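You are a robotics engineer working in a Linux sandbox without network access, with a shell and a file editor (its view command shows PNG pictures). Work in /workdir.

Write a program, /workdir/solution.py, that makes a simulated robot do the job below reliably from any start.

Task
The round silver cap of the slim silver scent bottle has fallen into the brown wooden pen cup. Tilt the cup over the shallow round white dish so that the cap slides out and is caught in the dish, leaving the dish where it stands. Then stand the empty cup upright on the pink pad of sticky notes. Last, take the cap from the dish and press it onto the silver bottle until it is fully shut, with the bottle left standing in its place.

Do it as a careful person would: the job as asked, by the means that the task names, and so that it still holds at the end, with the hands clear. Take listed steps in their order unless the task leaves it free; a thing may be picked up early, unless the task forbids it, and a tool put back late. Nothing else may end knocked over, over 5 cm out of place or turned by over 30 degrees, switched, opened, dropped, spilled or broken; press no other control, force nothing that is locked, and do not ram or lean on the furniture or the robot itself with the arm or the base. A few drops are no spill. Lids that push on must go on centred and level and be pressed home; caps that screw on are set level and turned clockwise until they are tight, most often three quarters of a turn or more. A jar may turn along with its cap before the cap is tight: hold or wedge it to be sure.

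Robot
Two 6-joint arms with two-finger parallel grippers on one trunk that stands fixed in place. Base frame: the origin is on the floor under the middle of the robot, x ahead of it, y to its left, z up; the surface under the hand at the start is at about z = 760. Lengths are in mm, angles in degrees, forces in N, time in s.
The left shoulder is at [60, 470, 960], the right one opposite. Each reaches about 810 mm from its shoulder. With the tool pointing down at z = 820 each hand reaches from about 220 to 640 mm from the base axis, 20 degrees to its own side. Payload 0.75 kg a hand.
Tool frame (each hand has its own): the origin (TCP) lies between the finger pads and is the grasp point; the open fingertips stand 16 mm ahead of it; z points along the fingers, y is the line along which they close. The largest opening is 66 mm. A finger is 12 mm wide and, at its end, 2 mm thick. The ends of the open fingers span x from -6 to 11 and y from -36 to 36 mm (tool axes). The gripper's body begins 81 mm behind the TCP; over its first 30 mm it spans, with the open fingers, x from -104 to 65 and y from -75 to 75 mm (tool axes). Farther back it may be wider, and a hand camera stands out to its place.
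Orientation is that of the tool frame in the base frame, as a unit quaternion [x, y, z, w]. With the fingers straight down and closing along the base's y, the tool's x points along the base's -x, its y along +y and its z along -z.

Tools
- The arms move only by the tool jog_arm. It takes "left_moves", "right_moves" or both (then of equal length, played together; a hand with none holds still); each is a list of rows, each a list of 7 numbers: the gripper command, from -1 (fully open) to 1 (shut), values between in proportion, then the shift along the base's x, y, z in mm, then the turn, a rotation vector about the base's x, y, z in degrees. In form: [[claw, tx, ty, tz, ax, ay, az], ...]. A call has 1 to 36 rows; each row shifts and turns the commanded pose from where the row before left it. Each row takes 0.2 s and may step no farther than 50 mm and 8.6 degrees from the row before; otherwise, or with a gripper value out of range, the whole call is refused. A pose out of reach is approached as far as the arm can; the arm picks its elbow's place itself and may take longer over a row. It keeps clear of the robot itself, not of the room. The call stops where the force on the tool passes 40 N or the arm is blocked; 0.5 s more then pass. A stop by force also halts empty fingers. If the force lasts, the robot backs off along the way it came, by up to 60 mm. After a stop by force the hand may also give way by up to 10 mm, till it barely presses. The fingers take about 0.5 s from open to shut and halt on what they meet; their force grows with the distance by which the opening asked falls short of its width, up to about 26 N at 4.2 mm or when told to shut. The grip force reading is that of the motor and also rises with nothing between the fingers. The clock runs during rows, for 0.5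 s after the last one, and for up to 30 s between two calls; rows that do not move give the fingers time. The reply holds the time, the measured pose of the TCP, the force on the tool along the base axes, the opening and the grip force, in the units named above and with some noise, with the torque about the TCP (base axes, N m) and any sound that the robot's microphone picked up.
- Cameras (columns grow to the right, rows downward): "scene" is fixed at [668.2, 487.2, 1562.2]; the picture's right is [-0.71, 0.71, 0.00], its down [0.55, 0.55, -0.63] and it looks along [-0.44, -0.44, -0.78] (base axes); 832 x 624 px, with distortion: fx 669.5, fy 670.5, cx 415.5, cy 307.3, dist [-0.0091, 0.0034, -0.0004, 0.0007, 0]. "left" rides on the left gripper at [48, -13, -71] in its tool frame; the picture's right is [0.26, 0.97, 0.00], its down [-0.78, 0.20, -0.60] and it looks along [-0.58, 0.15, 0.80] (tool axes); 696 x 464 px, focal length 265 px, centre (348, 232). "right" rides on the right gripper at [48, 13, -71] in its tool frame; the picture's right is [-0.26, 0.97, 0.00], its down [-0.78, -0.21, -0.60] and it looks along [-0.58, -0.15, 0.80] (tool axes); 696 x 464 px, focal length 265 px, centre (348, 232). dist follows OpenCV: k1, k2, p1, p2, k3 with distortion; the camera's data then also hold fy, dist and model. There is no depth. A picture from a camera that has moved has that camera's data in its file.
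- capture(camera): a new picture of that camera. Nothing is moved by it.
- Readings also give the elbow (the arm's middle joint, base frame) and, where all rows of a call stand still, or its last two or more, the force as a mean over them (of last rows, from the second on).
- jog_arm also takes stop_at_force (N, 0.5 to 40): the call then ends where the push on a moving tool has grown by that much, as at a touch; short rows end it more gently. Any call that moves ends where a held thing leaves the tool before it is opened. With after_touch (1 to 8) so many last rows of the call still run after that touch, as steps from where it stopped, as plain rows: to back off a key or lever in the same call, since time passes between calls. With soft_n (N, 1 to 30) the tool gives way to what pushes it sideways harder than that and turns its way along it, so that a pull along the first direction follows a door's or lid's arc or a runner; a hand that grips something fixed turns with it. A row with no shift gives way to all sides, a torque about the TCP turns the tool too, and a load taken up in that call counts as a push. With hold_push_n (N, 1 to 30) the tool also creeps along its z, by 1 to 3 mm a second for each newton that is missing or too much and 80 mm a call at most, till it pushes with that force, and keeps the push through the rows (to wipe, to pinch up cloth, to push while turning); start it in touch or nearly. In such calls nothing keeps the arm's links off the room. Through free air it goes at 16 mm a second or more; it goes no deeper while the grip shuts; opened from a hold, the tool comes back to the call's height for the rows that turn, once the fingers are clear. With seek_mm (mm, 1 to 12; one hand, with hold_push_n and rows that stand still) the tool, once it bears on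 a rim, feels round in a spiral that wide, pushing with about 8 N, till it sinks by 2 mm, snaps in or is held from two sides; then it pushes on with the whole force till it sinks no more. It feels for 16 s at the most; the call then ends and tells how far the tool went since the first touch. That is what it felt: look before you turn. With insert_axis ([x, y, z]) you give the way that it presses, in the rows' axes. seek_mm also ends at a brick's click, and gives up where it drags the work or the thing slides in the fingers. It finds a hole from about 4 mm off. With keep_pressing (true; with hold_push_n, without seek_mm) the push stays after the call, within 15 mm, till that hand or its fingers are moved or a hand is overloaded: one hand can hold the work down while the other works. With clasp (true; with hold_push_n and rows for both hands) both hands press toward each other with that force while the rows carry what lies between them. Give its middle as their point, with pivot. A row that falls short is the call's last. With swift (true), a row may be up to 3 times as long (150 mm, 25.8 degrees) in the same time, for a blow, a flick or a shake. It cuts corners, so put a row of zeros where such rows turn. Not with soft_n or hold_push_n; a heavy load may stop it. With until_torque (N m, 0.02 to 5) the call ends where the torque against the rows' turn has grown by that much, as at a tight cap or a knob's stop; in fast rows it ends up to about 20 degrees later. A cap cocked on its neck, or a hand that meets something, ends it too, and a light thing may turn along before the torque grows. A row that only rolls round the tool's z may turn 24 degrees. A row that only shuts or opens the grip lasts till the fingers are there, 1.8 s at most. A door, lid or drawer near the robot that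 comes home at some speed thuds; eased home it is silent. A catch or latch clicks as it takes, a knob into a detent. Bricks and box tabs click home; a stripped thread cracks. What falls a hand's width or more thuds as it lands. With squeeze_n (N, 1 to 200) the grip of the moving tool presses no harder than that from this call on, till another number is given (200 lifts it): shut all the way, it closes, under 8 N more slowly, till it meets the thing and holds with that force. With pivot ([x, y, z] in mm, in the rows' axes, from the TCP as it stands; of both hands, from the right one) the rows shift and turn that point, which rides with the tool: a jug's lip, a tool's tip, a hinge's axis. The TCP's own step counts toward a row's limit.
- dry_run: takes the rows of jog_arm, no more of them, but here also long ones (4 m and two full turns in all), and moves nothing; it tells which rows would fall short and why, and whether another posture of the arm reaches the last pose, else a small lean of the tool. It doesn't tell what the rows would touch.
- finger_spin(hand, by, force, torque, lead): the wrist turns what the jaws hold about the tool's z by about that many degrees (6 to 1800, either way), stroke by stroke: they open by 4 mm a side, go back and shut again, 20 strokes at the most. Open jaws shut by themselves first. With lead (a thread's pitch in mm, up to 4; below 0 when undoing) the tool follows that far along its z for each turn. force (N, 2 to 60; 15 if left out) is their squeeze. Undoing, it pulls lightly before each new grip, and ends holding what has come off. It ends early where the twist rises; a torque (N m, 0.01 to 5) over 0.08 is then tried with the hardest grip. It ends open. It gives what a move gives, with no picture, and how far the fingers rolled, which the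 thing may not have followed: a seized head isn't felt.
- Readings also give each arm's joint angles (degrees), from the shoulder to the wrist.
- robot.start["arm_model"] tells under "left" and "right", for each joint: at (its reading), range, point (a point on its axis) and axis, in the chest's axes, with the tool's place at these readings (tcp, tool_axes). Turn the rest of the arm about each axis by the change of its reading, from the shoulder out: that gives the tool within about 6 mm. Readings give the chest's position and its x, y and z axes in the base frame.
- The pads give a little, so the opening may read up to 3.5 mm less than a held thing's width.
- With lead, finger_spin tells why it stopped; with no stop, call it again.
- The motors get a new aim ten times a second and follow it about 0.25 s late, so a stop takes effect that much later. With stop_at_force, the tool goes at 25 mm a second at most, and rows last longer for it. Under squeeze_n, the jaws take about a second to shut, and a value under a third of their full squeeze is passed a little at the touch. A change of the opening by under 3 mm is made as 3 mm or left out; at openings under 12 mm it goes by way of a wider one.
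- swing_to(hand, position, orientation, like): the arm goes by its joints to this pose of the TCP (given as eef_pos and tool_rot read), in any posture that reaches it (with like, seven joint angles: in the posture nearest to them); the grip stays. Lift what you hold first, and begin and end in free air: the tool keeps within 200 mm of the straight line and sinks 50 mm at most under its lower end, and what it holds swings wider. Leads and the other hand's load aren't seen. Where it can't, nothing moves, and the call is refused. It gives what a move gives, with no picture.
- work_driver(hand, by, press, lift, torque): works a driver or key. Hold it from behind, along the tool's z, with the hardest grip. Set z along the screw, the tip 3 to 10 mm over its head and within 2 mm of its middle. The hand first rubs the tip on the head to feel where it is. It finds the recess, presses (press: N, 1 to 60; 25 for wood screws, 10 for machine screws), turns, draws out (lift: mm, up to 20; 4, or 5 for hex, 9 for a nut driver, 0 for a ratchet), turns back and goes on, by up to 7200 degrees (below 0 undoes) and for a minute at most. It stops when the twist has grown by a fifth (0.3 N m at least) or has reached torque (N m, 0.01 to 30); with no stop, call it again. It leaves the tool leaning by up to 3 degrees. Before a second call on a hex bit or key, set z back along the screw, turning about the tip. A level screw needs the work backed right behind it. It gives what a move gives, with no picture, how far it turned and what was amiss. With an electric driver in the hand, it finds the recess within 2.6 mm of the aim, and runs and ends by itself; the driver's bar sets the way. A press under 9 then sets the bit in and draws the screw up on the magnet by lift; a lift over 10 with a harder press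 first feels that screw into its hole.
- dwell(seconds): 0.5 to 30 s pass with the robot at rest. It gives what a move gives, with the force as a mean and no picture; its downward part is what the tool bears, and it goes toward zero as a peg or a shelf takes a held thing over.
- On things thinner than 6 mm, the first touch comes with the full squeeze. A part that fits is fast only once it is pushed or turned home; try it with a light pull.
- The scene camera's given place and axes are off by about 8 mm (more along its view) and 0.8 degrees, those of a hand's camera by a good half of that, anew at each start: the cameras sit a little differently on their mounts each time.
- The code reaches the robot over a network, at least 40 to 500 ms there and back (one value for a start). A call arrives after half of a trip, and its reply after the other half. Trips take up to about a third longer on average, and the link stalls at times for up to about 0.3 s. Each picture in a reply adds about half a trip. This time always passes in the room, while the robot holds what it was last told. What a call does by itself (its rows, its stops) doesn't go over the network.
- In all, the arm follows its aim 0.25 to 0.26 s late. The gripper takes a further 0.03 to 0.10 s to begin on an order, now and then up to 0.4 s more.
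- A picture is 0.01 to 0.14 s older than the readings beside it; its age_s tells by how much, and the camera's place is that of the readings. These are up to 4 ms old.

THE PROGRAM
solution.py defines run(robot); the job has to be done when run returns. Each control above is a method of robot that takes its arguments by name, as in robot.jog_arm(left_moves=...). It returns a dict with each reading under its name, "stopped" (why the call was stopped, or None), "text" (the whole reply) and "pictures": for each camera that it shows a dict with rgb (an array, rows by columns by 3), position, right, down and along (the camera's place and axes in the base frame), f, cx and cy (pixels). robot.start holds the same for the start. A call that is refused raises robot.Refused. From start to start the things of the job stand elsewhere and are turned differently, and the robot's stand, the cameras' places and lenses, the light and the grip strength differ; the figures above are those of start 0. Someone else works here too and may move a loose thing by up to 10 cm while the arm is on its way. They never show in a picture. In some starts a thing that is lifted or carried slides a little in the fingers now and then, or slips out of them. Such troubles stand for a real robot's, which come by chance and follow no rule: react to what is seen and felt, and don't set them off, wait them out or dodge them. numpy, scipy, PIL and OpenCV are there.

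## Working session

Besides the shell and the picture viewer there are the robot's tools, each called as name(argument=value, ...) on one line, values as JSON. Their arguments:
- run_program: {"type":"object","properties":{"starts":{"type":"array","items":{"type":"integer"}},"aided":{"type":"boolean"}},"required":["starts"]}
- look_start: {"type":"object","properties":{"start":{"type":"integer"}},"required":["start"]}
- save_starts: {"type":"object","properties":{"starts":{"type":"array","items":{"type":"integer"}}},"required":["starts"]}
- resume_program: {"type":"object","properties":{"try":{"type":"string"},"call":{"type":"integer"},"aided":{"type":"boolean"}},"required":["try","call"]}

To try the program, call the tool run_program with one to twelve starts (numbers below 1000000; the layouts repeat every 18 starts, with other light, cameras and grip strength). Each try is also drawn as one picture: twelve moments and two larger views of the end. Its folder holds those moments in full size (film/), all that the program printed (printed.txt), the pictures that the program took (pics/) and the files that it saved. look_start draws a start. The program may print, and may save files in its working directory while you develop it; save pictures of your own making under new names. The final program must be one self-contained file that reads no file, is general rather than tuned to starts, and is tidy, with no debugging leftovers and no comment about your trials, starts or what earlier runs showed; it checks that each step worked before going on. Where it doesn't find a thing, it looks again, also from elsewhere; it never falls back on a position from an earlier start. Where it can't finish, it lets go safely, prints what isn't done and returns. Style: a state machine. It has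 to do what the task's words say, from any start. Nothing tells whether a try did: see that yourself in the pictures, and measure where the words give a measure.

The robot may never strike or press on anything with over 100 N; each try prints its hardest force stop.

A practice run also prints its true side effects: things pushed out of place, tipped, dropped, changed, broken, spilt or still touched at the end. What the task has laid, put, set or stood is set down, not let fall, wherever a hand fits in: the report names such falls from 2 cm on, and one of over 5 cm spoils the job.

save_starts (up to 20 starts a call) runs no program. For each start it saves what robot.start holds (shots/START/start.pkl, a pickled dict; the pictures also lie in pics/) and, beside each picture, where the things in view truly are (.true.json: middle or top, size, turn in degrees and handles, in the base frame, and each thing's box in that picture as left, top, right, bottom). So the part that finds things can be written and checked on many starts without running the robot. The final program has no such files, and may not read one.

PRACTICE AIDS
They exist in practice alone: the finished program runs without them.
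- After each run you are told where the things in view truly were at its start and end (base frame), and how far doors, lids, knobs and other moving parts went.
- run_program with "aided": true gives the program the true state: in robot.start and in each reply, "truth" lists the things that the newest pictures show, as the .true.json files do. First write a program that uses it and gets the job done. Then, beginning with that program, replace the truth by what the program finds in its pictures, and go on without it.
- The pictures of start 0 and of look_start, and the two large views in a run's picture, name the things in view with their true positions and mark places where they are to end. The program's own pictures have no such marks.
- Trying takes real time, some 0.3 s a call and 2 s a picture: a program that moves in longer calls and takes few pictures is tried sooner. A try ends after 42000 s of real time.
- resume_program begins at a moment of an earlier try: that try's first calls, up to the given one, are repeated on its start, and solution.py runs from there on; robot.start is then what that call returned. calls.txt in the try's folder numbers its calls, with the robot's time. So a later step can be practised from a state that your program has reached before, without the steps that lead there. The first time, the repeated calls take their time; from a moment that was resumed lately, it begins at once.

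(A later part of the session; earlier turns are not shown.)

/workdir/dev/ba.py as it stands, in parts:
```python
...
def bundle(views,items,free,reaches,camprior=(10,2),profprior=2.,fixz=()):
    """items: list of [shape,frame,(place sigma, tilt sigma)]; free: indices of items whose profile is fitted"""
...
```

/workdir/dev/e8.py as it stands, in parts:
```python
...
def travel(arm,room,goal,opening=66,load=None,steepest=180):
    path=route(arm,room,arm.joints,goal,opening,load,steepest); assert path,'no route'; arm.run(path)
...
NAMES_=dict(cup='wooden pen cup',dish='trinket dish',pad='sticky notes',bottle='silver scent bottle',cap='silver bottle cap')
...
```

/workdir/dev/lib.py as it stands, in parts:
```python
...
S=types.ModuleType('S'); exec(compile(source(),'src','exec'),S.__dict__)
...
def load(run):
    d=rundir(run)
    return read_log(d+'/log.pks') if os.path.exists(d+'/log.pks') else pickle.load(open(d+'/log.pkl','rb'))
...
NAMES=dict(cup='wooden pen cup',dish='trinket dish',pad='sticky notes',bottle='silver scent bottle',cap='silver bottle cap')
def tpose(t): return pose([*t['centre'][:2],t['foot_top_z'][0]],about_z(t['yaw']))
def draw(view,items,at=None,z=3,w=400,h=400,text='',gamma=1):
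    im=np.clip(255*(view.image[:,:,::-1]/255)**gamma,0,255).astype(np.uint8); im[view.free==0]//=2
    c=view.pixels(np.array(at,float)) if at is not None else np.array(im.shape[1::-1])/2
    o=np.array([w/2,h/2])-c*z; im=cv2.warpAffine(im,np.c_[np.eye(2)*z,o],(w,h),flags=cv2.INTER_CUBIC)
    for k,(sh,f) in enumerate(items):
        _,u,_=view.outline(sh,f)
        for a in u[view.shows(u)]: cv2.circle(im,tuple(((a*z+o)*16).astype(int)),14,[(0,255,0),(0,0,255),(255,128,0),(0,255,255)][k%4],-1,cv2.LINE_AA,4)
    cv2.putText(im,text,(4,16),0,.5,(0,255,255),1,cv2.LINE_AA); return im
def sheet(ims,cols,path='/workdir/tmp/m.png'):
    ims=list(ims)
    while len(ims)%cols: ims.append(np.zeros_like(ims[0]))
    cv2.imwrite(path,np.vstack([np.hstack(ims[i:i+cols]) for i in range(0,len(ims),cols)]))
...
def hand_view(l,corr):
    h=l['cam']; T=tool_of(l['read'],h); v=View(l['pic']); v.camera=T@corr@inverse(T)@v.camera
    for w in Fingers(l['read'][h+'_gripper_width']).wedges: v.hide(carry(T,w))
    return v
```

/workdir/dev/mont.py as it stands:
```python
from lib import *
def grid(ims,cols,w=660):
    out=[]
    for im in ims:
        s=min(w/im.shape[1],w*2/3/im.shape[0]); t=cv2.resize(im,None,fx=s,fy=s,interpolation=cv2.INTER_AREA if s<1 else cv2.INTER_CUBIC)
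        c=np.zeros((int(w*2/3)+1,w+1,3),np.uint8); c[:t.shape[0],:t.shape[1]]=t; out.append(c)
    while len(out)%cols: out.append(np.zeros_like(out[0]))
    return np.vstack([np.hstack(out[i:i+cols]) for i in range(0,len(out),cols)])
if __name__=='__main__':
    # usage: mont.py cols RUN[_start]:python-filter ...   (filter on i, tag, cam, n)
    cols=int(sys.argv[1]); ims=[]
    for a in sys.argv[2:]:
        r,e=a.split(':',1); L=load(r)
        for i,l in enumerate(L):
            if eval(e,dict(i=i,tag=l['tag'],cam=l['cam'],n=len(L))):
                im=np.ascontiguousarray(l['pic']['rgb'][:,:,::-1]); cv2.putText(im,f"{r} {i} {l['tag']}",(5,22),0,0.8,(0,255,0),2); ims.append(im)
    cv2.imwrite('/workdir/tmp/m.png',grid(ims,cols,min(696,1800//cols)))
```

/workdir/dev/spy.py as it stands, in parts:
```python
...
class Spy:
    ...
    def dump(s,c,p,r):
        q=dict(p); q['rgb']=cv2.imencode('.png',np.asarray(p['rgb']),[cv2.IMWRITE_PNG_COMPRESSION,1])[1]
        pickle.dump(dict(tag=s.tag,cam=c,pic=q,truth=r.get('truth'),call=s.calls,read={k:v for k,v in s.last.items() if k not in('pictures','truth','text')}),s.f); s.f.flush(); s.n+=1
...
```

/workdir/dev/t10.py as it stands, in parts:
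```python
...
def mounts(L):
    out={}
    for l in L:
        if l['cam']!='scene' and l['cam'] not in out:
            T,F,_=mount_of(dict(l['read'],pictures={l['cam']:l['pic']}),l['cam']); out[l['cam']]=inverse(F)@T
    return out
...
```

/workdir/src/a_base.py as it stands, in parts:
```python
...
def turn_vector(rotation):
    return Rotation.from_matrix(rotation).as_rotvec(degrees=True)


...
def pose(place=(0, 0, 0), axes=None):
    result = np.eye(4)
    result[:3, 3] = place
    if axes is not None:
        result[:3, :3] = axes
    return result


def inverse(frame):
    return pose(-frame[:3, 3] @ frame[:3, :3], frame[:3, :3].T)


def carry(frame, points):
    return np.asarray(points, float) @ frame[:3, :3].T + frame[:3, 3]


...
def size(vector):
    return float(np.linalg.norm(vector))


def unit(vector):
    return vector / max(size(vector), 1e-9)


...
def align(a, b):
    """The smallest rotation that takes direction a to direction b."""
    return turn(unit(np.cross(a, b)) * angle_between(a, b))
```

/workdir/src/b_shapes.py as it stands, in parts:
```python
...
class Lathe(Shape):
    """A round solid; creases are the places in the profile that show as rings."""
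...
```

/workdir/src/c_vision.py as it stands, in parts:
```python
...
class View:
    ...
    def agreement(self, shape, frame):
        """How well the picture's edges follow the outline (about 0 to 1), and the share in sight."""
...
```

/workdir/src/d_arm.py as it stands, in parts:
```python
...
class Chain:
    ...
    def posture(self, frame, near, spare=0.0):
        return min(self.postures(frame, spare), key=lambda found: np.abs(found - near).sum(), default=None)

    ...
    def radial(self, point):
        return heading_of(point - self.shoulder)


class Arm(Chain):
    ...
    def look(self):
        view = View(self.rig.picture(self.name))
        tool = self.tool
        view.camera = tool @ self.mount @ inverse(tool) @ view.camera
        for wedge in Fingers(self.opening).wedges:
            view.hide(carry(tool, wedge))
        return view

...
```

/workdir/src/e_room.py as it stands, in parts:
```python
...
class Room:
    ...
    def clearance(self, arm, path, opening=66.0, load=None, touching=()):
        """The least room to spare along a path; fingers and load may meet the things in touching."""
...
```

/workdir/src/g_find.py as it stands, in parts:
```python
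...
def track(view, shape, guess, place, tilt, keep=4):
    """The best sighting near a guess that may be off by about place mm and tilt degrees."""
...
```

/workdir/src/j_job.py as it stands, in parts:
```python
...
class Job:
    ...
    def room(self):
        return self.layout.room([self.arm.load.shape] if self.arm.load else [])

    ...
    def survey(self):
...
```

```bash
cd /workdir; cut -c1-260 $(ls -d runs/* | tail -1)/dbg.txt | tail -n +14; python3 dev/mont.py 3 "16:tag=='fit_cap' and i in(11,12,13,15,20,n-2)"
```

```text
22 grip 23.3 23.1 | 
24 load 0.83 0.74 (array([ 0.79,  0.27, -0.93]), array([-4.66, -0.26,  0.02])) 23.3 | cap [421.0, 38.0, 808.0] t91
-- reach_bottle 24
-- fit_cap 27
heading -60.630639542566655 [ 56.56  45.81 103.3   -4.7  -58.45   2.57]
28 bottle 0.63 0.62 0.43 base [-34.21  86.88  67.12] mid [-34.23  85.61  67.08] true [-24.  74.  74.] lean 3.8 F [-5.5, 10.6, 8.3] | cap [380.0, -61.0, 853.0] t5 bottle [404.0, -135.0, 819.0] t0
32 bottle 0.63 0.21 0.22 base [ -8.04  33.77 133.65] mid [ -7.73  33.55 133.65] true [  8.  25. 138.] lean 1.2 F [11.0, -15.4, -10.2] | cap [412.0, -110.0, 917.0] t2 bottle [404.0, -135.0, 819.0] t0
35 bottle 0.65 0.48 0.27 base [  0.18   2.88 131.75] mid [  0.18   3.15 131.75] true [ 12.  -9. 137.] lean 0.8 F [-9.1, 16.9, 6.7] | cap [416.0, -144.0, 916.0] t0 bottle [404.0, -135.0, 819.0] t0
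45 bottle 0.63 0.37 0.39 base [ -6.26   5.46 125.14] mid [ -6.13   4.62 125.12] true [ 10. -12. 129.] lean 2.6 F [0.4, 1.4, -7.1] | cap [414.0, -147.0, 908.0] t5 bottle [404.0, -135.0, 819.0] t0
49 bottle 0.68 0.35 0.41 base [ -0.75   1.64 122.82] mid [ -0.77   1.29 122.82] true [ 12. -13. 128.] lean 1.0 F [-3.2, 7.4, 4.2] | cap [416.0, -148.0, 907.0] t1 bottle [404.0, -135.0, 819.0] t0
51 bottle 0.64 0.42 0.42 base [ -0.34   2.53 122.5 ] mid [  0.5    1.82 122.47] true [ 11. -12. 128.] lean 3.3 F [-8.3, 15.0, 7.3] | cap [415.0, -147.0, 907.0] t5 bottle [404.0, -135.0, 819.0] t0
53 bottle 0.4 0.36 0.45 base [  2.3   -1.25 116.96] mid [  2.99  -1.02 116.95] true [ 11. -14. 123.] lean 2.2 F [-9.4, 15.4, 8.2] | cap [415.0, -149.0, 902.0] t1 bottle [404.0, -135.0, 819.0] t0
55 bottle 0.37 0.31 0.47 base [  1.95  -1.53 115.76] mid [  2.    -1.42 115.76] true [ 10. -14. 121.] lean 0.4 F [-9.0, 15.2, 8.1] | cap [414.0, -149.0, 900.0] t1 bottle [404.0, -135.0, 819.0] t0
57 bottle 0.45 0.27 0.52 base [  1.65  -1.52 113.89] mid [  1.37  -2.22 113.87] true [  9. -14. 118.] lean 2.3 F [0.5, -2.2, 3.1] | cap [413.0, -149.0, 897.0] t2 bottle [404.0, -135.0, 819.0] t0
59 bottle 0.42 0.26 0.54 base [  2.06  -2.26 112.59] mid [  2.13  -3.02 112.57] true [ 10. -14. 118.] lean 2.3 F [2.1, -2.6, 5.4] | cap [414.0, -149.0, 897.0] t1 bottle [404.0, -135.0, 819.0] t0
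61 bottle 0.39 0.27 0.52 base [  1.39  -1.5  114.48] mid [  1.03  -1.56 114.47] true [ 10. -13. 118.] lean 1.1 F [-7.6, 13.0, 10.9] | cap [414.0, -148.0, 897.0] t2 bottle [404.0, -135.0, 819.0] t0
63 bottle 0.38 0.29 0.55 base [  1.65  -3.78 113.3 ] mid [  1.95  -4.01 113.3 ] true [ 10. -12. 118.] lean 1.1 F [-2.7, 6.7, 11.7] | cap [414.0, -147.0, 897.0] t3 bottle [404.0, -135.0, 819.0] t0
65 bottle 0.12 0.41 0.27 base [-1.53 -0.65 84.46] mid [-2.16 -0.43 84.45] true [  9. -17.  93.] lean 2.0 F [-8.5, 13.5, 10.6] | cap [407.0, -144.0, 873.0] t46 bottle [398.0, -127.0, 820.0] t10
67 bottle 0.08 0.43 0.28 base [ 1.75  2.9  88.43] mid [ 1.34  2.57 88.42] true [ 10. -16.  95.] lean 1.6 F [9.2, -17.3, -13.7] | cap [410.0, -142.0, 875.0] t49 bottle [400.0, -126.0, 820.0] t10
```

View /workdir/tmp/m.png

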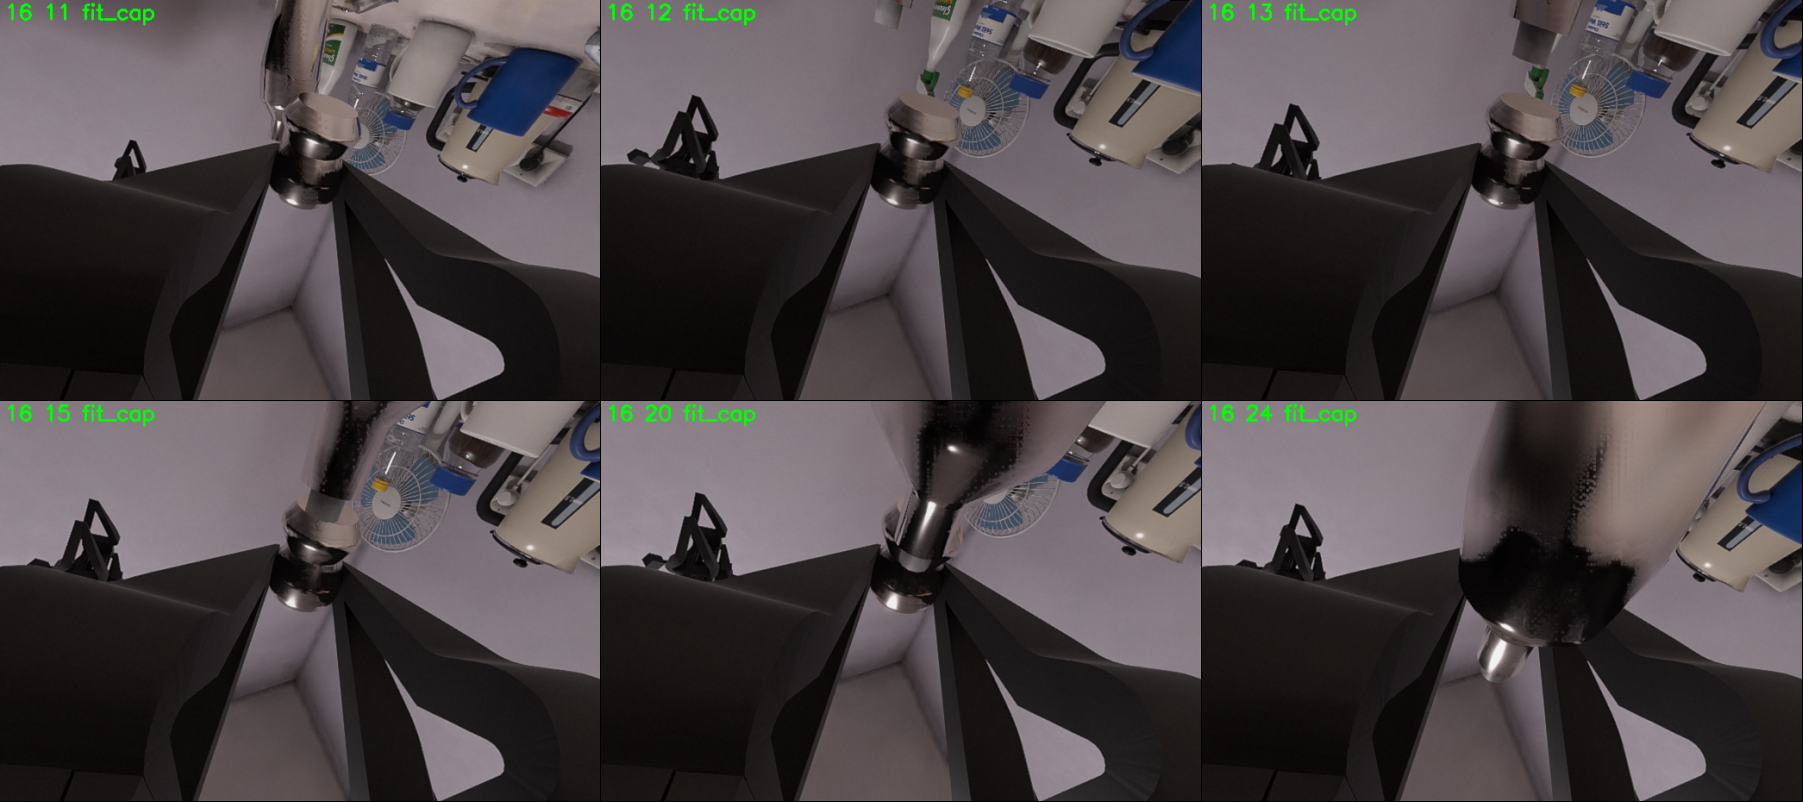

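```bash
cd /workdir; cat > dev/e12.py <<'EOF'
import sys; sys.path.insert(0,'/workdir/dev')
from lib import *
from e8 import tell,NAMES_
def run(robot):
    r=Spy(robot); s=S.Job(r); s.not_found=lambda sh:0; s.survey()
    for sh in(CUP,PAD,DISH,BOTTLE): s.layout.places[sh]=tpose(r.truth[NAMES_[S.NAMES[sh]]])
    B=s.layout[BOTTLE][:3,3]; room=s.room(); s.arm=arm=min(s.rig.arms,key=lambda a:size(a.shoulder-B))
    for dh,pt,z,x,d in((0,55,80,-60,90),(0,55,80,-35,40),(0,55,100,-10,12),(40,55,80,-35,40),(-40,55,80,-35,40),(-30,35,85,-50,80),(-30,35,85,-25,30),(-30,35,110,0,8),(30,10,95,-10,70),(30,10,105,0,25),(30,10,112,18,7)):
        ax=aim(arm.radial(B)+dh,pt); F=pose(B+UP*z-ax@[x,0,d+14],ax); q=arm.posture(F,arm.joints,4)
        if q is None or room.clearance(arm,[q])<3: continue
        try: s.travel(q)
        except Setback as e: print(e); continue
        r.tag=f'b {dh} {pt} {d}'; arm.look()
EOF
cp dev/e12.py solution.py; cd dev; python3 -c "import e12"
```

```text
(no output)
```

run_program(starts=[4,7,17], aided=true)

```text
start 4: the program ran to its end; ended at 50 s after 31 calls; force stops 0; side effects: none; picture: runs/017_start4/film.png
truly, at the start (base frame, mm): wooden pen cup middle [456.0, 66.0, 812.0], turned 24.0 degrees; trinket dish middle [384.0, -84.0, 772.0], turned 162.0 degrees; sticky notes middle [361.0, 178.0, 765.0], turned 98.0 degrees; silver scent bottle middle [524.0, -176.0, 819.0], turned 146.0 degrees; silver bottle cap middle [456.0, 66.0, 787.0], turned 24.0 degrees
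truly, at the end (base frame, mm): wooden pen cup middle [456.0, 66.0, 812.0], turned 24.0 degrees; trinket dish middle [384.0, -84.0, 772.0], turned 162.0 degrees; sticky notes middle [361.0, 178.0, 765.0], turned 98.0 degrees; silver scent bottle middle [524.0, -176.0, 819.0], turned 146.0 degrees; silver bottle cap middle [456.0, 66.0, 787.0], turned 24.0 degrees; mug middle [715.0, -330.0, 807.0], turned -125.0 degrees; mug middle [645.0, -430.0, 807.0], turned -80.0 degrees; creased handkerchief middle [718.0, -3.0, 777.0], its own corners [[576.0, 135.0, 778.0], [578.0, -124.0, 780.0], [843.0, -130.0, 777.0], [841.0, 129.0, 781.0]], 100% lying open; table ironing board middle [715.0, 0.0, 768.0], turned -90.0 degrees; teaspoon middle [540.0, -470.0, 767.0], turned -78.0 degrees; kitchen timer middle [815.0, -300.0, 777.0], turned -90.0 degrees; lid middle [755.0, -500.0, 913.0], turned 35.0 degrees; coffee jar middle [755.0, -500.0, 841.0], turned 35.0 degrees; power bank middle [565.0, 425.0, 771.0], turned 108.0 degrees; index card middle [545.0, 555.0, 761.0], turned -82.0 degrees; insulating tape middle [525.0, 675.0, 769.0], turned -90.0 degrees
truly, parts that move: dial turns from 0 (shut) to 355 (open) degrees: 0 at the start, 0 to 0 on the way, 0 at the end; kettle switch turns from 0 (shut) to 14 (open) degrees: 0 at the start, 0 to 0 on the way, 0 at the end

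start 7: the program ran to its end; ended at 47 s after 31 calls; force stops 0; side effects: none; picture: runs/017_start7/film.png
truly, at the start (base frame, mm): wooden pen cup middle [330.0, 295.0, 812.0], turned 45.0 degrees; trinket dish middle [375.0, 143.0, 772.0], turned -117.0 degrees; sticky notes middle [361.0, 501.0, 765.0], turned 121.0 degrees; silver scent bottle middle [456.0, -53.0, 819.0], turned 171.0 degrees; spray bottle trigger middle [664.0, -474.0, 985.0], turned to -0.0 degrees (shut 0.0, open 20.0); sponge middle [540.0, -510.0, 776.0]; lid middle [670.0, -360.0, 970.0], turned -90.0 degrees; spray bottle middle [670.0, -510.0, 895.0], turned -80.0 degrees; water bottle middle [670.0, -360.0, 866.0], turned -90.0 degrees; silver bottle cap middle [330.0, 295.0, 787.0], turned 45.0 degrees; teaspoon middle [490.0, -220.0, 767.0], turned -78.0 degrees; lid middle [705.0, -250.0, 913.0], turned 35.0 degrees; desk fan vanes middle [825.0, -431.0, 1025.0], turned to 0.0 degrees (shut 0.0, open 180.0); mug middle [595.0, -180.0, 807.0], turned -80.0 degrees; coffee jar middle [705.0, -250.0, 841.0], turned 35.0 degrees
truly, at the end (base frame, mm): wooden pen cup middle [330.0, 295.0, 812.0], turned 45.0 degrees; trinket dish middle [375.0, 143.0, 772.0], turned -117.0 degrees; sticky notes middle [361.0, 501.0, 765.0], turned 121.0 degrees; silver scent bottle middle [456.0, -53.0, 819.0], turned 171.0 degrees; mug middle [595.0, -180.0, 807.0], turned -80.0 degrees; teaspoon middle [490.0, -220.0, 767.0], turned -78.0 degrees; mug middle [665.0, -80.0, 807.0], turned -125.0 degrees; lid middle [705.0, -250.0, 913.0], turned 35.0 degrees; coffee jar middle [705.0, -250.0, 841.0], turned 35.0 degrees; silver bottle cap middle [330.0, 295.0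, 787.0], turned 45.0 degrees; dial middle [765.0, -50.0, 808.0], turned to 0.0 degrees (shut 0.0, open 355.0); kitchen timer middle [765.0, -50.0, 777.0], turned -90.0 degrees; kettle switch middle [763.0, -187.0, 798.0], turned to 0.0 degrees (shut 0.0, open 14.0); water bottle middle [670.0, -360.0, 866.0], turned -90.0 degrees; lid middle [670.0, -360.0, 970.0], turned -90.0 degrees; creased handkerchief middle [668.0, 247.0, 777.0], its own corners [[526.0, 385.0, 778.0], [528.0, 126.0, 780.0], [793.0, 120.0, 777.0], [791.0, 379.0, 781.0]], 100% lying open
truly, parts that move: spray bottle trigger turns from 0 (shut) to 20 (open) degrees: -0 at the start, -0 to -0 on the way, -0 at the end; desk fan vanes turns from 0 (shut) to 180 (open) degrees: 0 at the start, 0 to 0 on the way, 0 at the end; kettle switch turns from 0 (shut) to 14 (open) degrees: 0 at the start, 0 to 0 on the way, 0 at the end; dial turns from 0 (shut) to 355 (open) degrees: 0 at the start, 0 to 0 on the way, 0 at the end; kettle lid turns from 0 (shut) to 82 (open) degrees: -0 at the start, -0 to -0 on the way, -0 at the end

start 17: the program ran to its end; ended at 46 s after 29 calls; force stops 0; side effects: none; picture: runs/017_start17/film.png
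truly, at the start (base frame, mm): wooden pen cup middle [397.0, 133.0, 812.0], turned -86.0 degrees; trinket dish middle [472.0, -9.0, 772.0], turned -108.0 degrees; sticky notes middle [457.0, 238.0, 765.0], turned -90.0 degrees; silver scent bottle middle [420.0, -122.0, 819.0], turned 130.0 degrees
truly, at the end (base frame, mm): wooden pen cup middle [397.0, 133.0, 812.0], turned -86.0 degrees; trinket dish middle [472.0, -9.0, 772.0], turned -108.0 degrees; sticky notes middle [457.0, 238.0, 765.0], turned -90.0 degrees; silver scent bottle middle [420.0, -122.0, 819.0], turned 130.0 degrees; mug middle [645.0, -330.0, 807.0], turned -80.0 degrees; teaspoon middle [540.0, -370.0, 767.0], turned -78.0 degrees; mug middle [715.0, -230.0, 807.0], turned -125.0 degrees; creased handkerchief middle [718.0, 97.0, 777.0], its own corners [[576.0, 235.0, 778.0], [578.0, -24.0, 780.0], [843.0, -30.0, 777.0], [841.0, 229.0, 781.0]], 100% lying open; table ironing board middle [715.0, 100.0, 768.0], turned -90.0 degrees; dial middle [815.0, -200.0, 808.0], turned to 0.0 degrees (shut 0.0, open 355.0); kitchen timer middle [815.0, -200.0, 777.0], turned -90.0 degrees; power bank middle [565.0, 525.0, 771.0], turned 108.0 degrees; lid middle [755.0, -400.0, 913.0], turned 35.0 degrees; coffee jar middle [755.0, -400.0, 841.0], turned 35.0 degrees; kettle switch middle [813.0, -338.0, 798.0], turned to 0.0 degrees (shut 0.0, open 14.0); index card middle [545.0, 655.0, 761.0], turned -82.0 degrees
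truly, parts that move: dial turns from 0 (shut) to 355 (open) degrees: 0 at the start, 0 to 0 on the way, 0 at the end; kettle switch turns from 0 (shut) to 14 (open) degrees: 0 at the start, 0 to 0 on the way, 0 at the end
```

```bash
cd /workdir; cat > dev/t15.py <<'EOF'
from lib import *
from t10 import mounts
ims=[];out=[]
for r in('17_4','17_7','17_17'):
    L=load(r); M=mounts(L); T={}
    for l in L: T.update({t['name']:t for t in l['truth'] or []})
    B=tpose(T[NAMES['bottle']])
    for l in L:
        if l['tag'].startswith('b '):
            v=hand_view(l,M[l['cam']]); s=track(v,BOTTLE,B,8,1.5); ray=unit(carry(B,UP*90)-v.eye); e=carry(s.frame,UP*100)-carry(B,UP*100)
            print(r,l['tag'],round(s.fit,2),round(s.share,2),e,'depth',round(e@ray,1),round(size(carry(B,UP*90)-v.eye)))
            out.append((r,l,M[l['cam']],B,s.frame))
            if r!='17_17': ims.append(draw(v,[(BOTTLE,s.frame)],carry(s.frame,UP*75),z=1.7*size(carry(B,UP*90)-v.eye)/140,w=255,h=480,text=l['tag']))
pickle.dump(out,open('/workdir/tmp/bottlecases.pkl','wb'))
sheet(ims,7)
EOF
python3 dev/t15.py
```

```text
17_4 b 0 55 90 0.53 1.0 [ 3.75 -6.78  5.19] depth -1.7 204
17_4 b 0 55 40 0.55 1.0 [ 1.97 -7.93  5.89] depth -3.5 150
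17_4 b 0 55 12 0.61 1.0 [ 1.88 -6.02  6.15] depth -3.8 117
17_4 b 40 55 40 0.53 1.0 [ 5.93 -3.47 11.  ] depth -4.4 147
17_4 b -40 55 40 0.44 1.0 [-2.86 -7.67  0.57] depth -1.4 146
17_4 b -30 35 80 0.59 1.0 [ -0.72 -15.06   0.17] depth -0.6 193
17_4 b -30 35 30 0.61 1.0 [ -1.73 -12.6    0.94] depth -1.5 140
17_4 b -30 35 8 0.55 0.88 [ -0.9  -10.42   2.33] depth -0.8 108
17_4 b 30 10 70 0.51 0.95 [19.97 -3.31 11.94] depth 9.6 166
17_4 b 30 10 25 0.54 0.88 [16.33 -4.63 10.83] depth 6.5 120
17_4 b 30 10 7 0.11 0.8 [10.45 -5.05  6.95] depth 1.2 96
17_7 b 0 55 90 0.52 1.0 [  3.05 -15.28   6.6 ] depth -9.6 199
17_7 b 0 55 40 0.52 1.0 [ 8.26 -9.84  5.55] depth -1.6 143
17_7 b 0 55 12 0.4 1.0 [ 4.96 -6.09  3.53] depth -1.5 114
17_7 b 40 55 40 0.44 1.0 [ 9.73 -3.91 13.29] depth -6.3 143
17_7 b -40 55 40 0.51 1.0 [ -1.61 -13.27  -1.61] depth -1.5 142
17_7 b -30 35 80 0.25 1.0 [0.99 3.44 4.93] depth 1.4 186
17_7 b -30 35 30 0.35 1.0 [ 11.56 -17.19   0.1 ] depth 8.3 136
17_7 b -30 35 8 0.64 0.87 [  3.39 -14.97   0.26] depth 1.2 105
17_7 b 30 10 70 0.26 1.0 [-2.28  7.97  5.3 ] depth 7.7 168
17_7 b 30 10 25 0.15 0.86 [-3.01 10.08  9.79] depth 9.6 115
17_7 b 30 10 7 0.12 0.74 [-7.76 -0.95 -2.54] depth -3.7 92
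17_17 b 0 55 90 0.56 1.0 [1.45 3.7  5.11] depth 1.7 197
17_17 b 0 55 40 0.52 1.0 [-0.68  1.47  4.96] depth -0.9 139
17_17 b 0 55 12 0.63 1.0 [-1.52  1.86  4.55] depth -2.1 110
17_17 b 40 55 40 0.5 1.0 [-0.79 -2.33  2.27] depth -3.0 137
17_17 b -40 55 40 0.52 1.0 [-2.27 -2.14  4.08] depth -3.4 144
17_17 b -30 35 80 0.51 1.0 [-2.03 -0.83  6.63] depth -2.4 183
17_17 b -30 35 30 0.63 1.0 [0.6  0.15 5.91] depth 0.7 130
17_17 b -30 35 8 0.55 0.85 [-2.07  0.26  5.76] depth -3.7 101
17_17 b 30 10 70 0.82 0.89 [-5.76  2.01  6.56] depth 1.0 157
17_17 b 30 10 25 0.58 0.83 [-6.66 -1.32  4.49] depth -3.1 110
17_17 b 30 10 7 0.37 0.76 [-4.93  4.77  4.  ] depth 2.4 88
```

View /workdir/tmp/m.png

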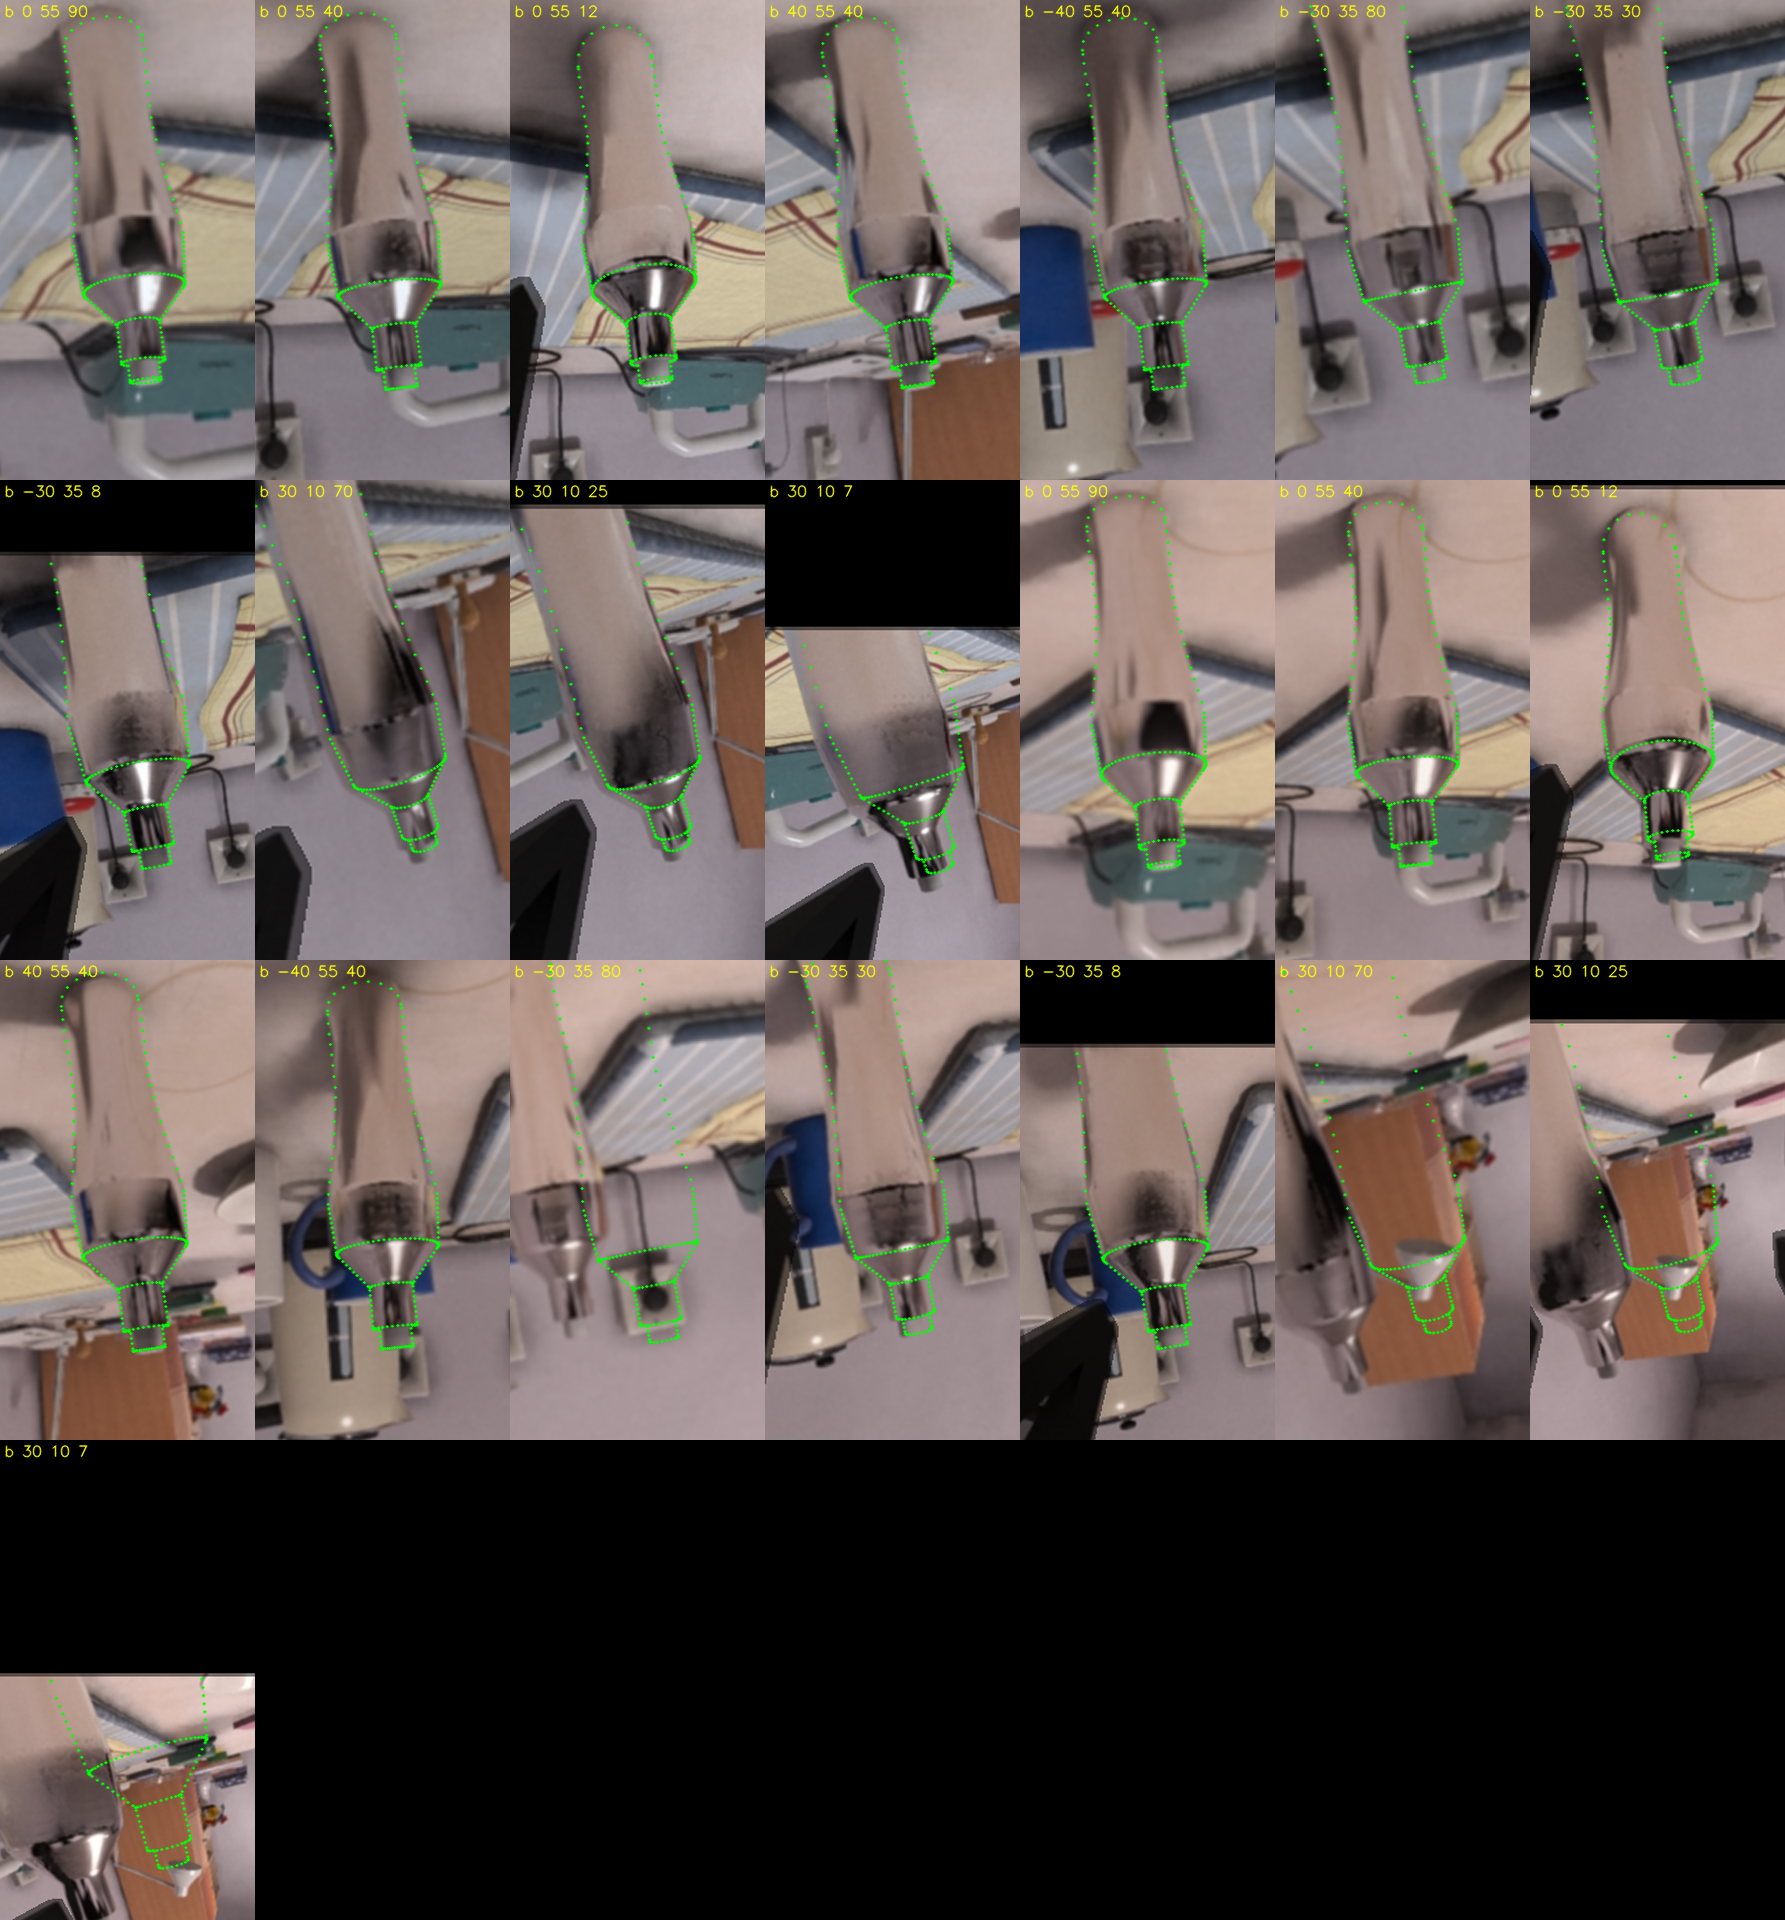

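```bash
cd /workdir; cat > dev/t16.py <<'EOF'
from lib import *
from ba import bundle
cases=pickle.load(open('/workdir/tmp/bottlecases.pkl','rb')); V=[]; meta=[]
for r,l,M,B,f in cases:
    v=hand_view(l,M)
    if ' 10 ' in l['tag'] and r!='17_17' or v.agreement(BOTTLE,f)[0]<.42: continue
    meta.append((r,l,v.camera.copy(),B)); v.camera=inverse(f)@v.camera; V.append(v)
b=Lathe([(13.7,0),(13.7,8),(12.8,22),(12.8,38),(14.9,58),(17.3,74.2),(15.5,91.2),(6.4,101.7),(6.4,113.4),(4.5,113.5),(4.5,118)],1.0,creases=[0,5,6,7,8,10])
items=[[b,np.eye(4),(.01,.01)]]
print(len(V),bundle(V,items,[0],[3,3,3,2,2,2,2,1.5,1.5,1.5,1.5],camprior=(20,3),fixz=[(0,10),(0,1),(0,2),(0,3),(0,4)]))
print(b.profile.round(2).tolist())
for (r,l,cam,B),v in zip(meta,V):
    f=cam@inverse(v.camera); ray=unit(carry(B,UP*90)-cam[:3,3]); e=carry(f,UP*100)-carry(B,UP*100)
    print(r,l['tag'],round(size(v.eye-UP*90)),e,round(e@ray,1),turn_vector(align(UP,f[:3,2])),round(v.agreement(b,np.eye(4))[0],2))
near=sorted(V,key=lambda v:size(v.eye-UP*90))[:10]
sheet([draw(v,[(b,np.eye(4))] if k%2==0 else [],UP*97,size(v.eye-UP*90)/30,360,440) for v in near for k in(0,)][:10],5)
EOF
python3 dev/t16.py
```

```text
23 0.3966398906908634
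[[14.11, -0.0], [12.21, 8.0], [12.35, 22.0], [12.99, 38.0], [15.14, 58.0], [17.11, 73.2], [15.28, 89.99], [6.52, 99.78], [6.13, 112.13], [3.85, 112.18], [3.83, 118.0]]
17_4 b 0 55 90 199 [ 1.21 -8.07  6.92] -4.9 [1.78 2.1  0.  ] 0.63
17_4 b 0 55 40 147 [ 2.73 -7.34  7.14] -2.9 [1.46 2.26 0.  ] 0.65
17_4 b 0 55 12 111 [ 0.42 -6.67  8.22] -6.2 [1.73 0.77 0.  ] 0.77
17_4 b 40 55 40 142 [ 5.53 -4.46 12.52] -5.9 [0.87 1.   0.  ] 0.66
17_4 b -40 55 40 143 [-4.08 -7.43  1.83] -2.9 [1.67 2.34 0.  ] 0.57
17_4 b -30 35 80 190 [ -3.56 -14.82   1.36] -3.5 [0.7  0.28 0.  ] 0.67
17_4 b -30 35 30 139 [ -2.38 -12.62   2.13] -2.1 [0.84 0.19 0.  ] 0.69
17_4 b -30 35 8 107 [ -1.09 -10.4    3.65] -1.3 [1.19 1.63 0.  ] 0.66
17_7 b 0 55 90 194 [  6.91 -12.75   7.29] -5.5 [2.07 2.87 0.  ] 0.64
17_7 b 0 55 40 140 [  6.36 -10.92   7.07] -4.1 [1.98 3.19 0.  ] 0.69
17_7 b 40 55 40 137 [ 9.84 -3.47 14.38] -6.2 [-0.33  2.57  0.  ] 0.62
17_7 b -40 55 40 141 [ -0.85 -13.45  -0.39] -1.0 [2.06 3.23 0.  ] 0.71
17_7 b -30 35 8 106 [  3.01 -14.89   1.65] 0.4 [2.31 2.64 0.  ] 0.7
17_17 b 0 55 90 194 [-1.67  0.89  7.18] -2.9 [0.06 0.27 0.  ] 0.69
17_17 b 0 55 40 138 [-1.08  1.64  6.32] -1.4 [-0.53  0.69  0.  ] 0.67
17_17 b 0 55 12 106 [-2.42  1.09  7.11] -4.3 [ 1.01 -0.98  0.  ] 0.74
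17_17 b 40 55 40 136 [0.28 0.62 3.05] -0.2 [-2.84  0.69  0.  ] 0.63
17_17 b -40 55 40 139 [-3.32 -2.01  5.5 ] -4.8 [-0.3  1.1  0. ] 0.66
17_17 b -30 35 80 178 [-4.88 -1.34  7.65] -5.3 [ 0.79 -0.41  0.  ] 0.61
17_17 b -30 35 30 128 [-2.43 -0.37  7.01] -2.3 [0.25 0.73 0.  ] 0.69
17_17 b -30 35 8 96 [-2.95  0.29  7.22] -5.0 [ 0.5  -0.91  0.  ] 0.7
17_17 b 30 10 70 158 [-6.05  1.07  7.83] 0.2 [ 2.72 -0.1   0.  ] 0.71
17_17 b 30 10 25 106 [-7.02 -2.54  5.4 ] -4.3 [-0.09 -1.2   0.  ] 0.41
```

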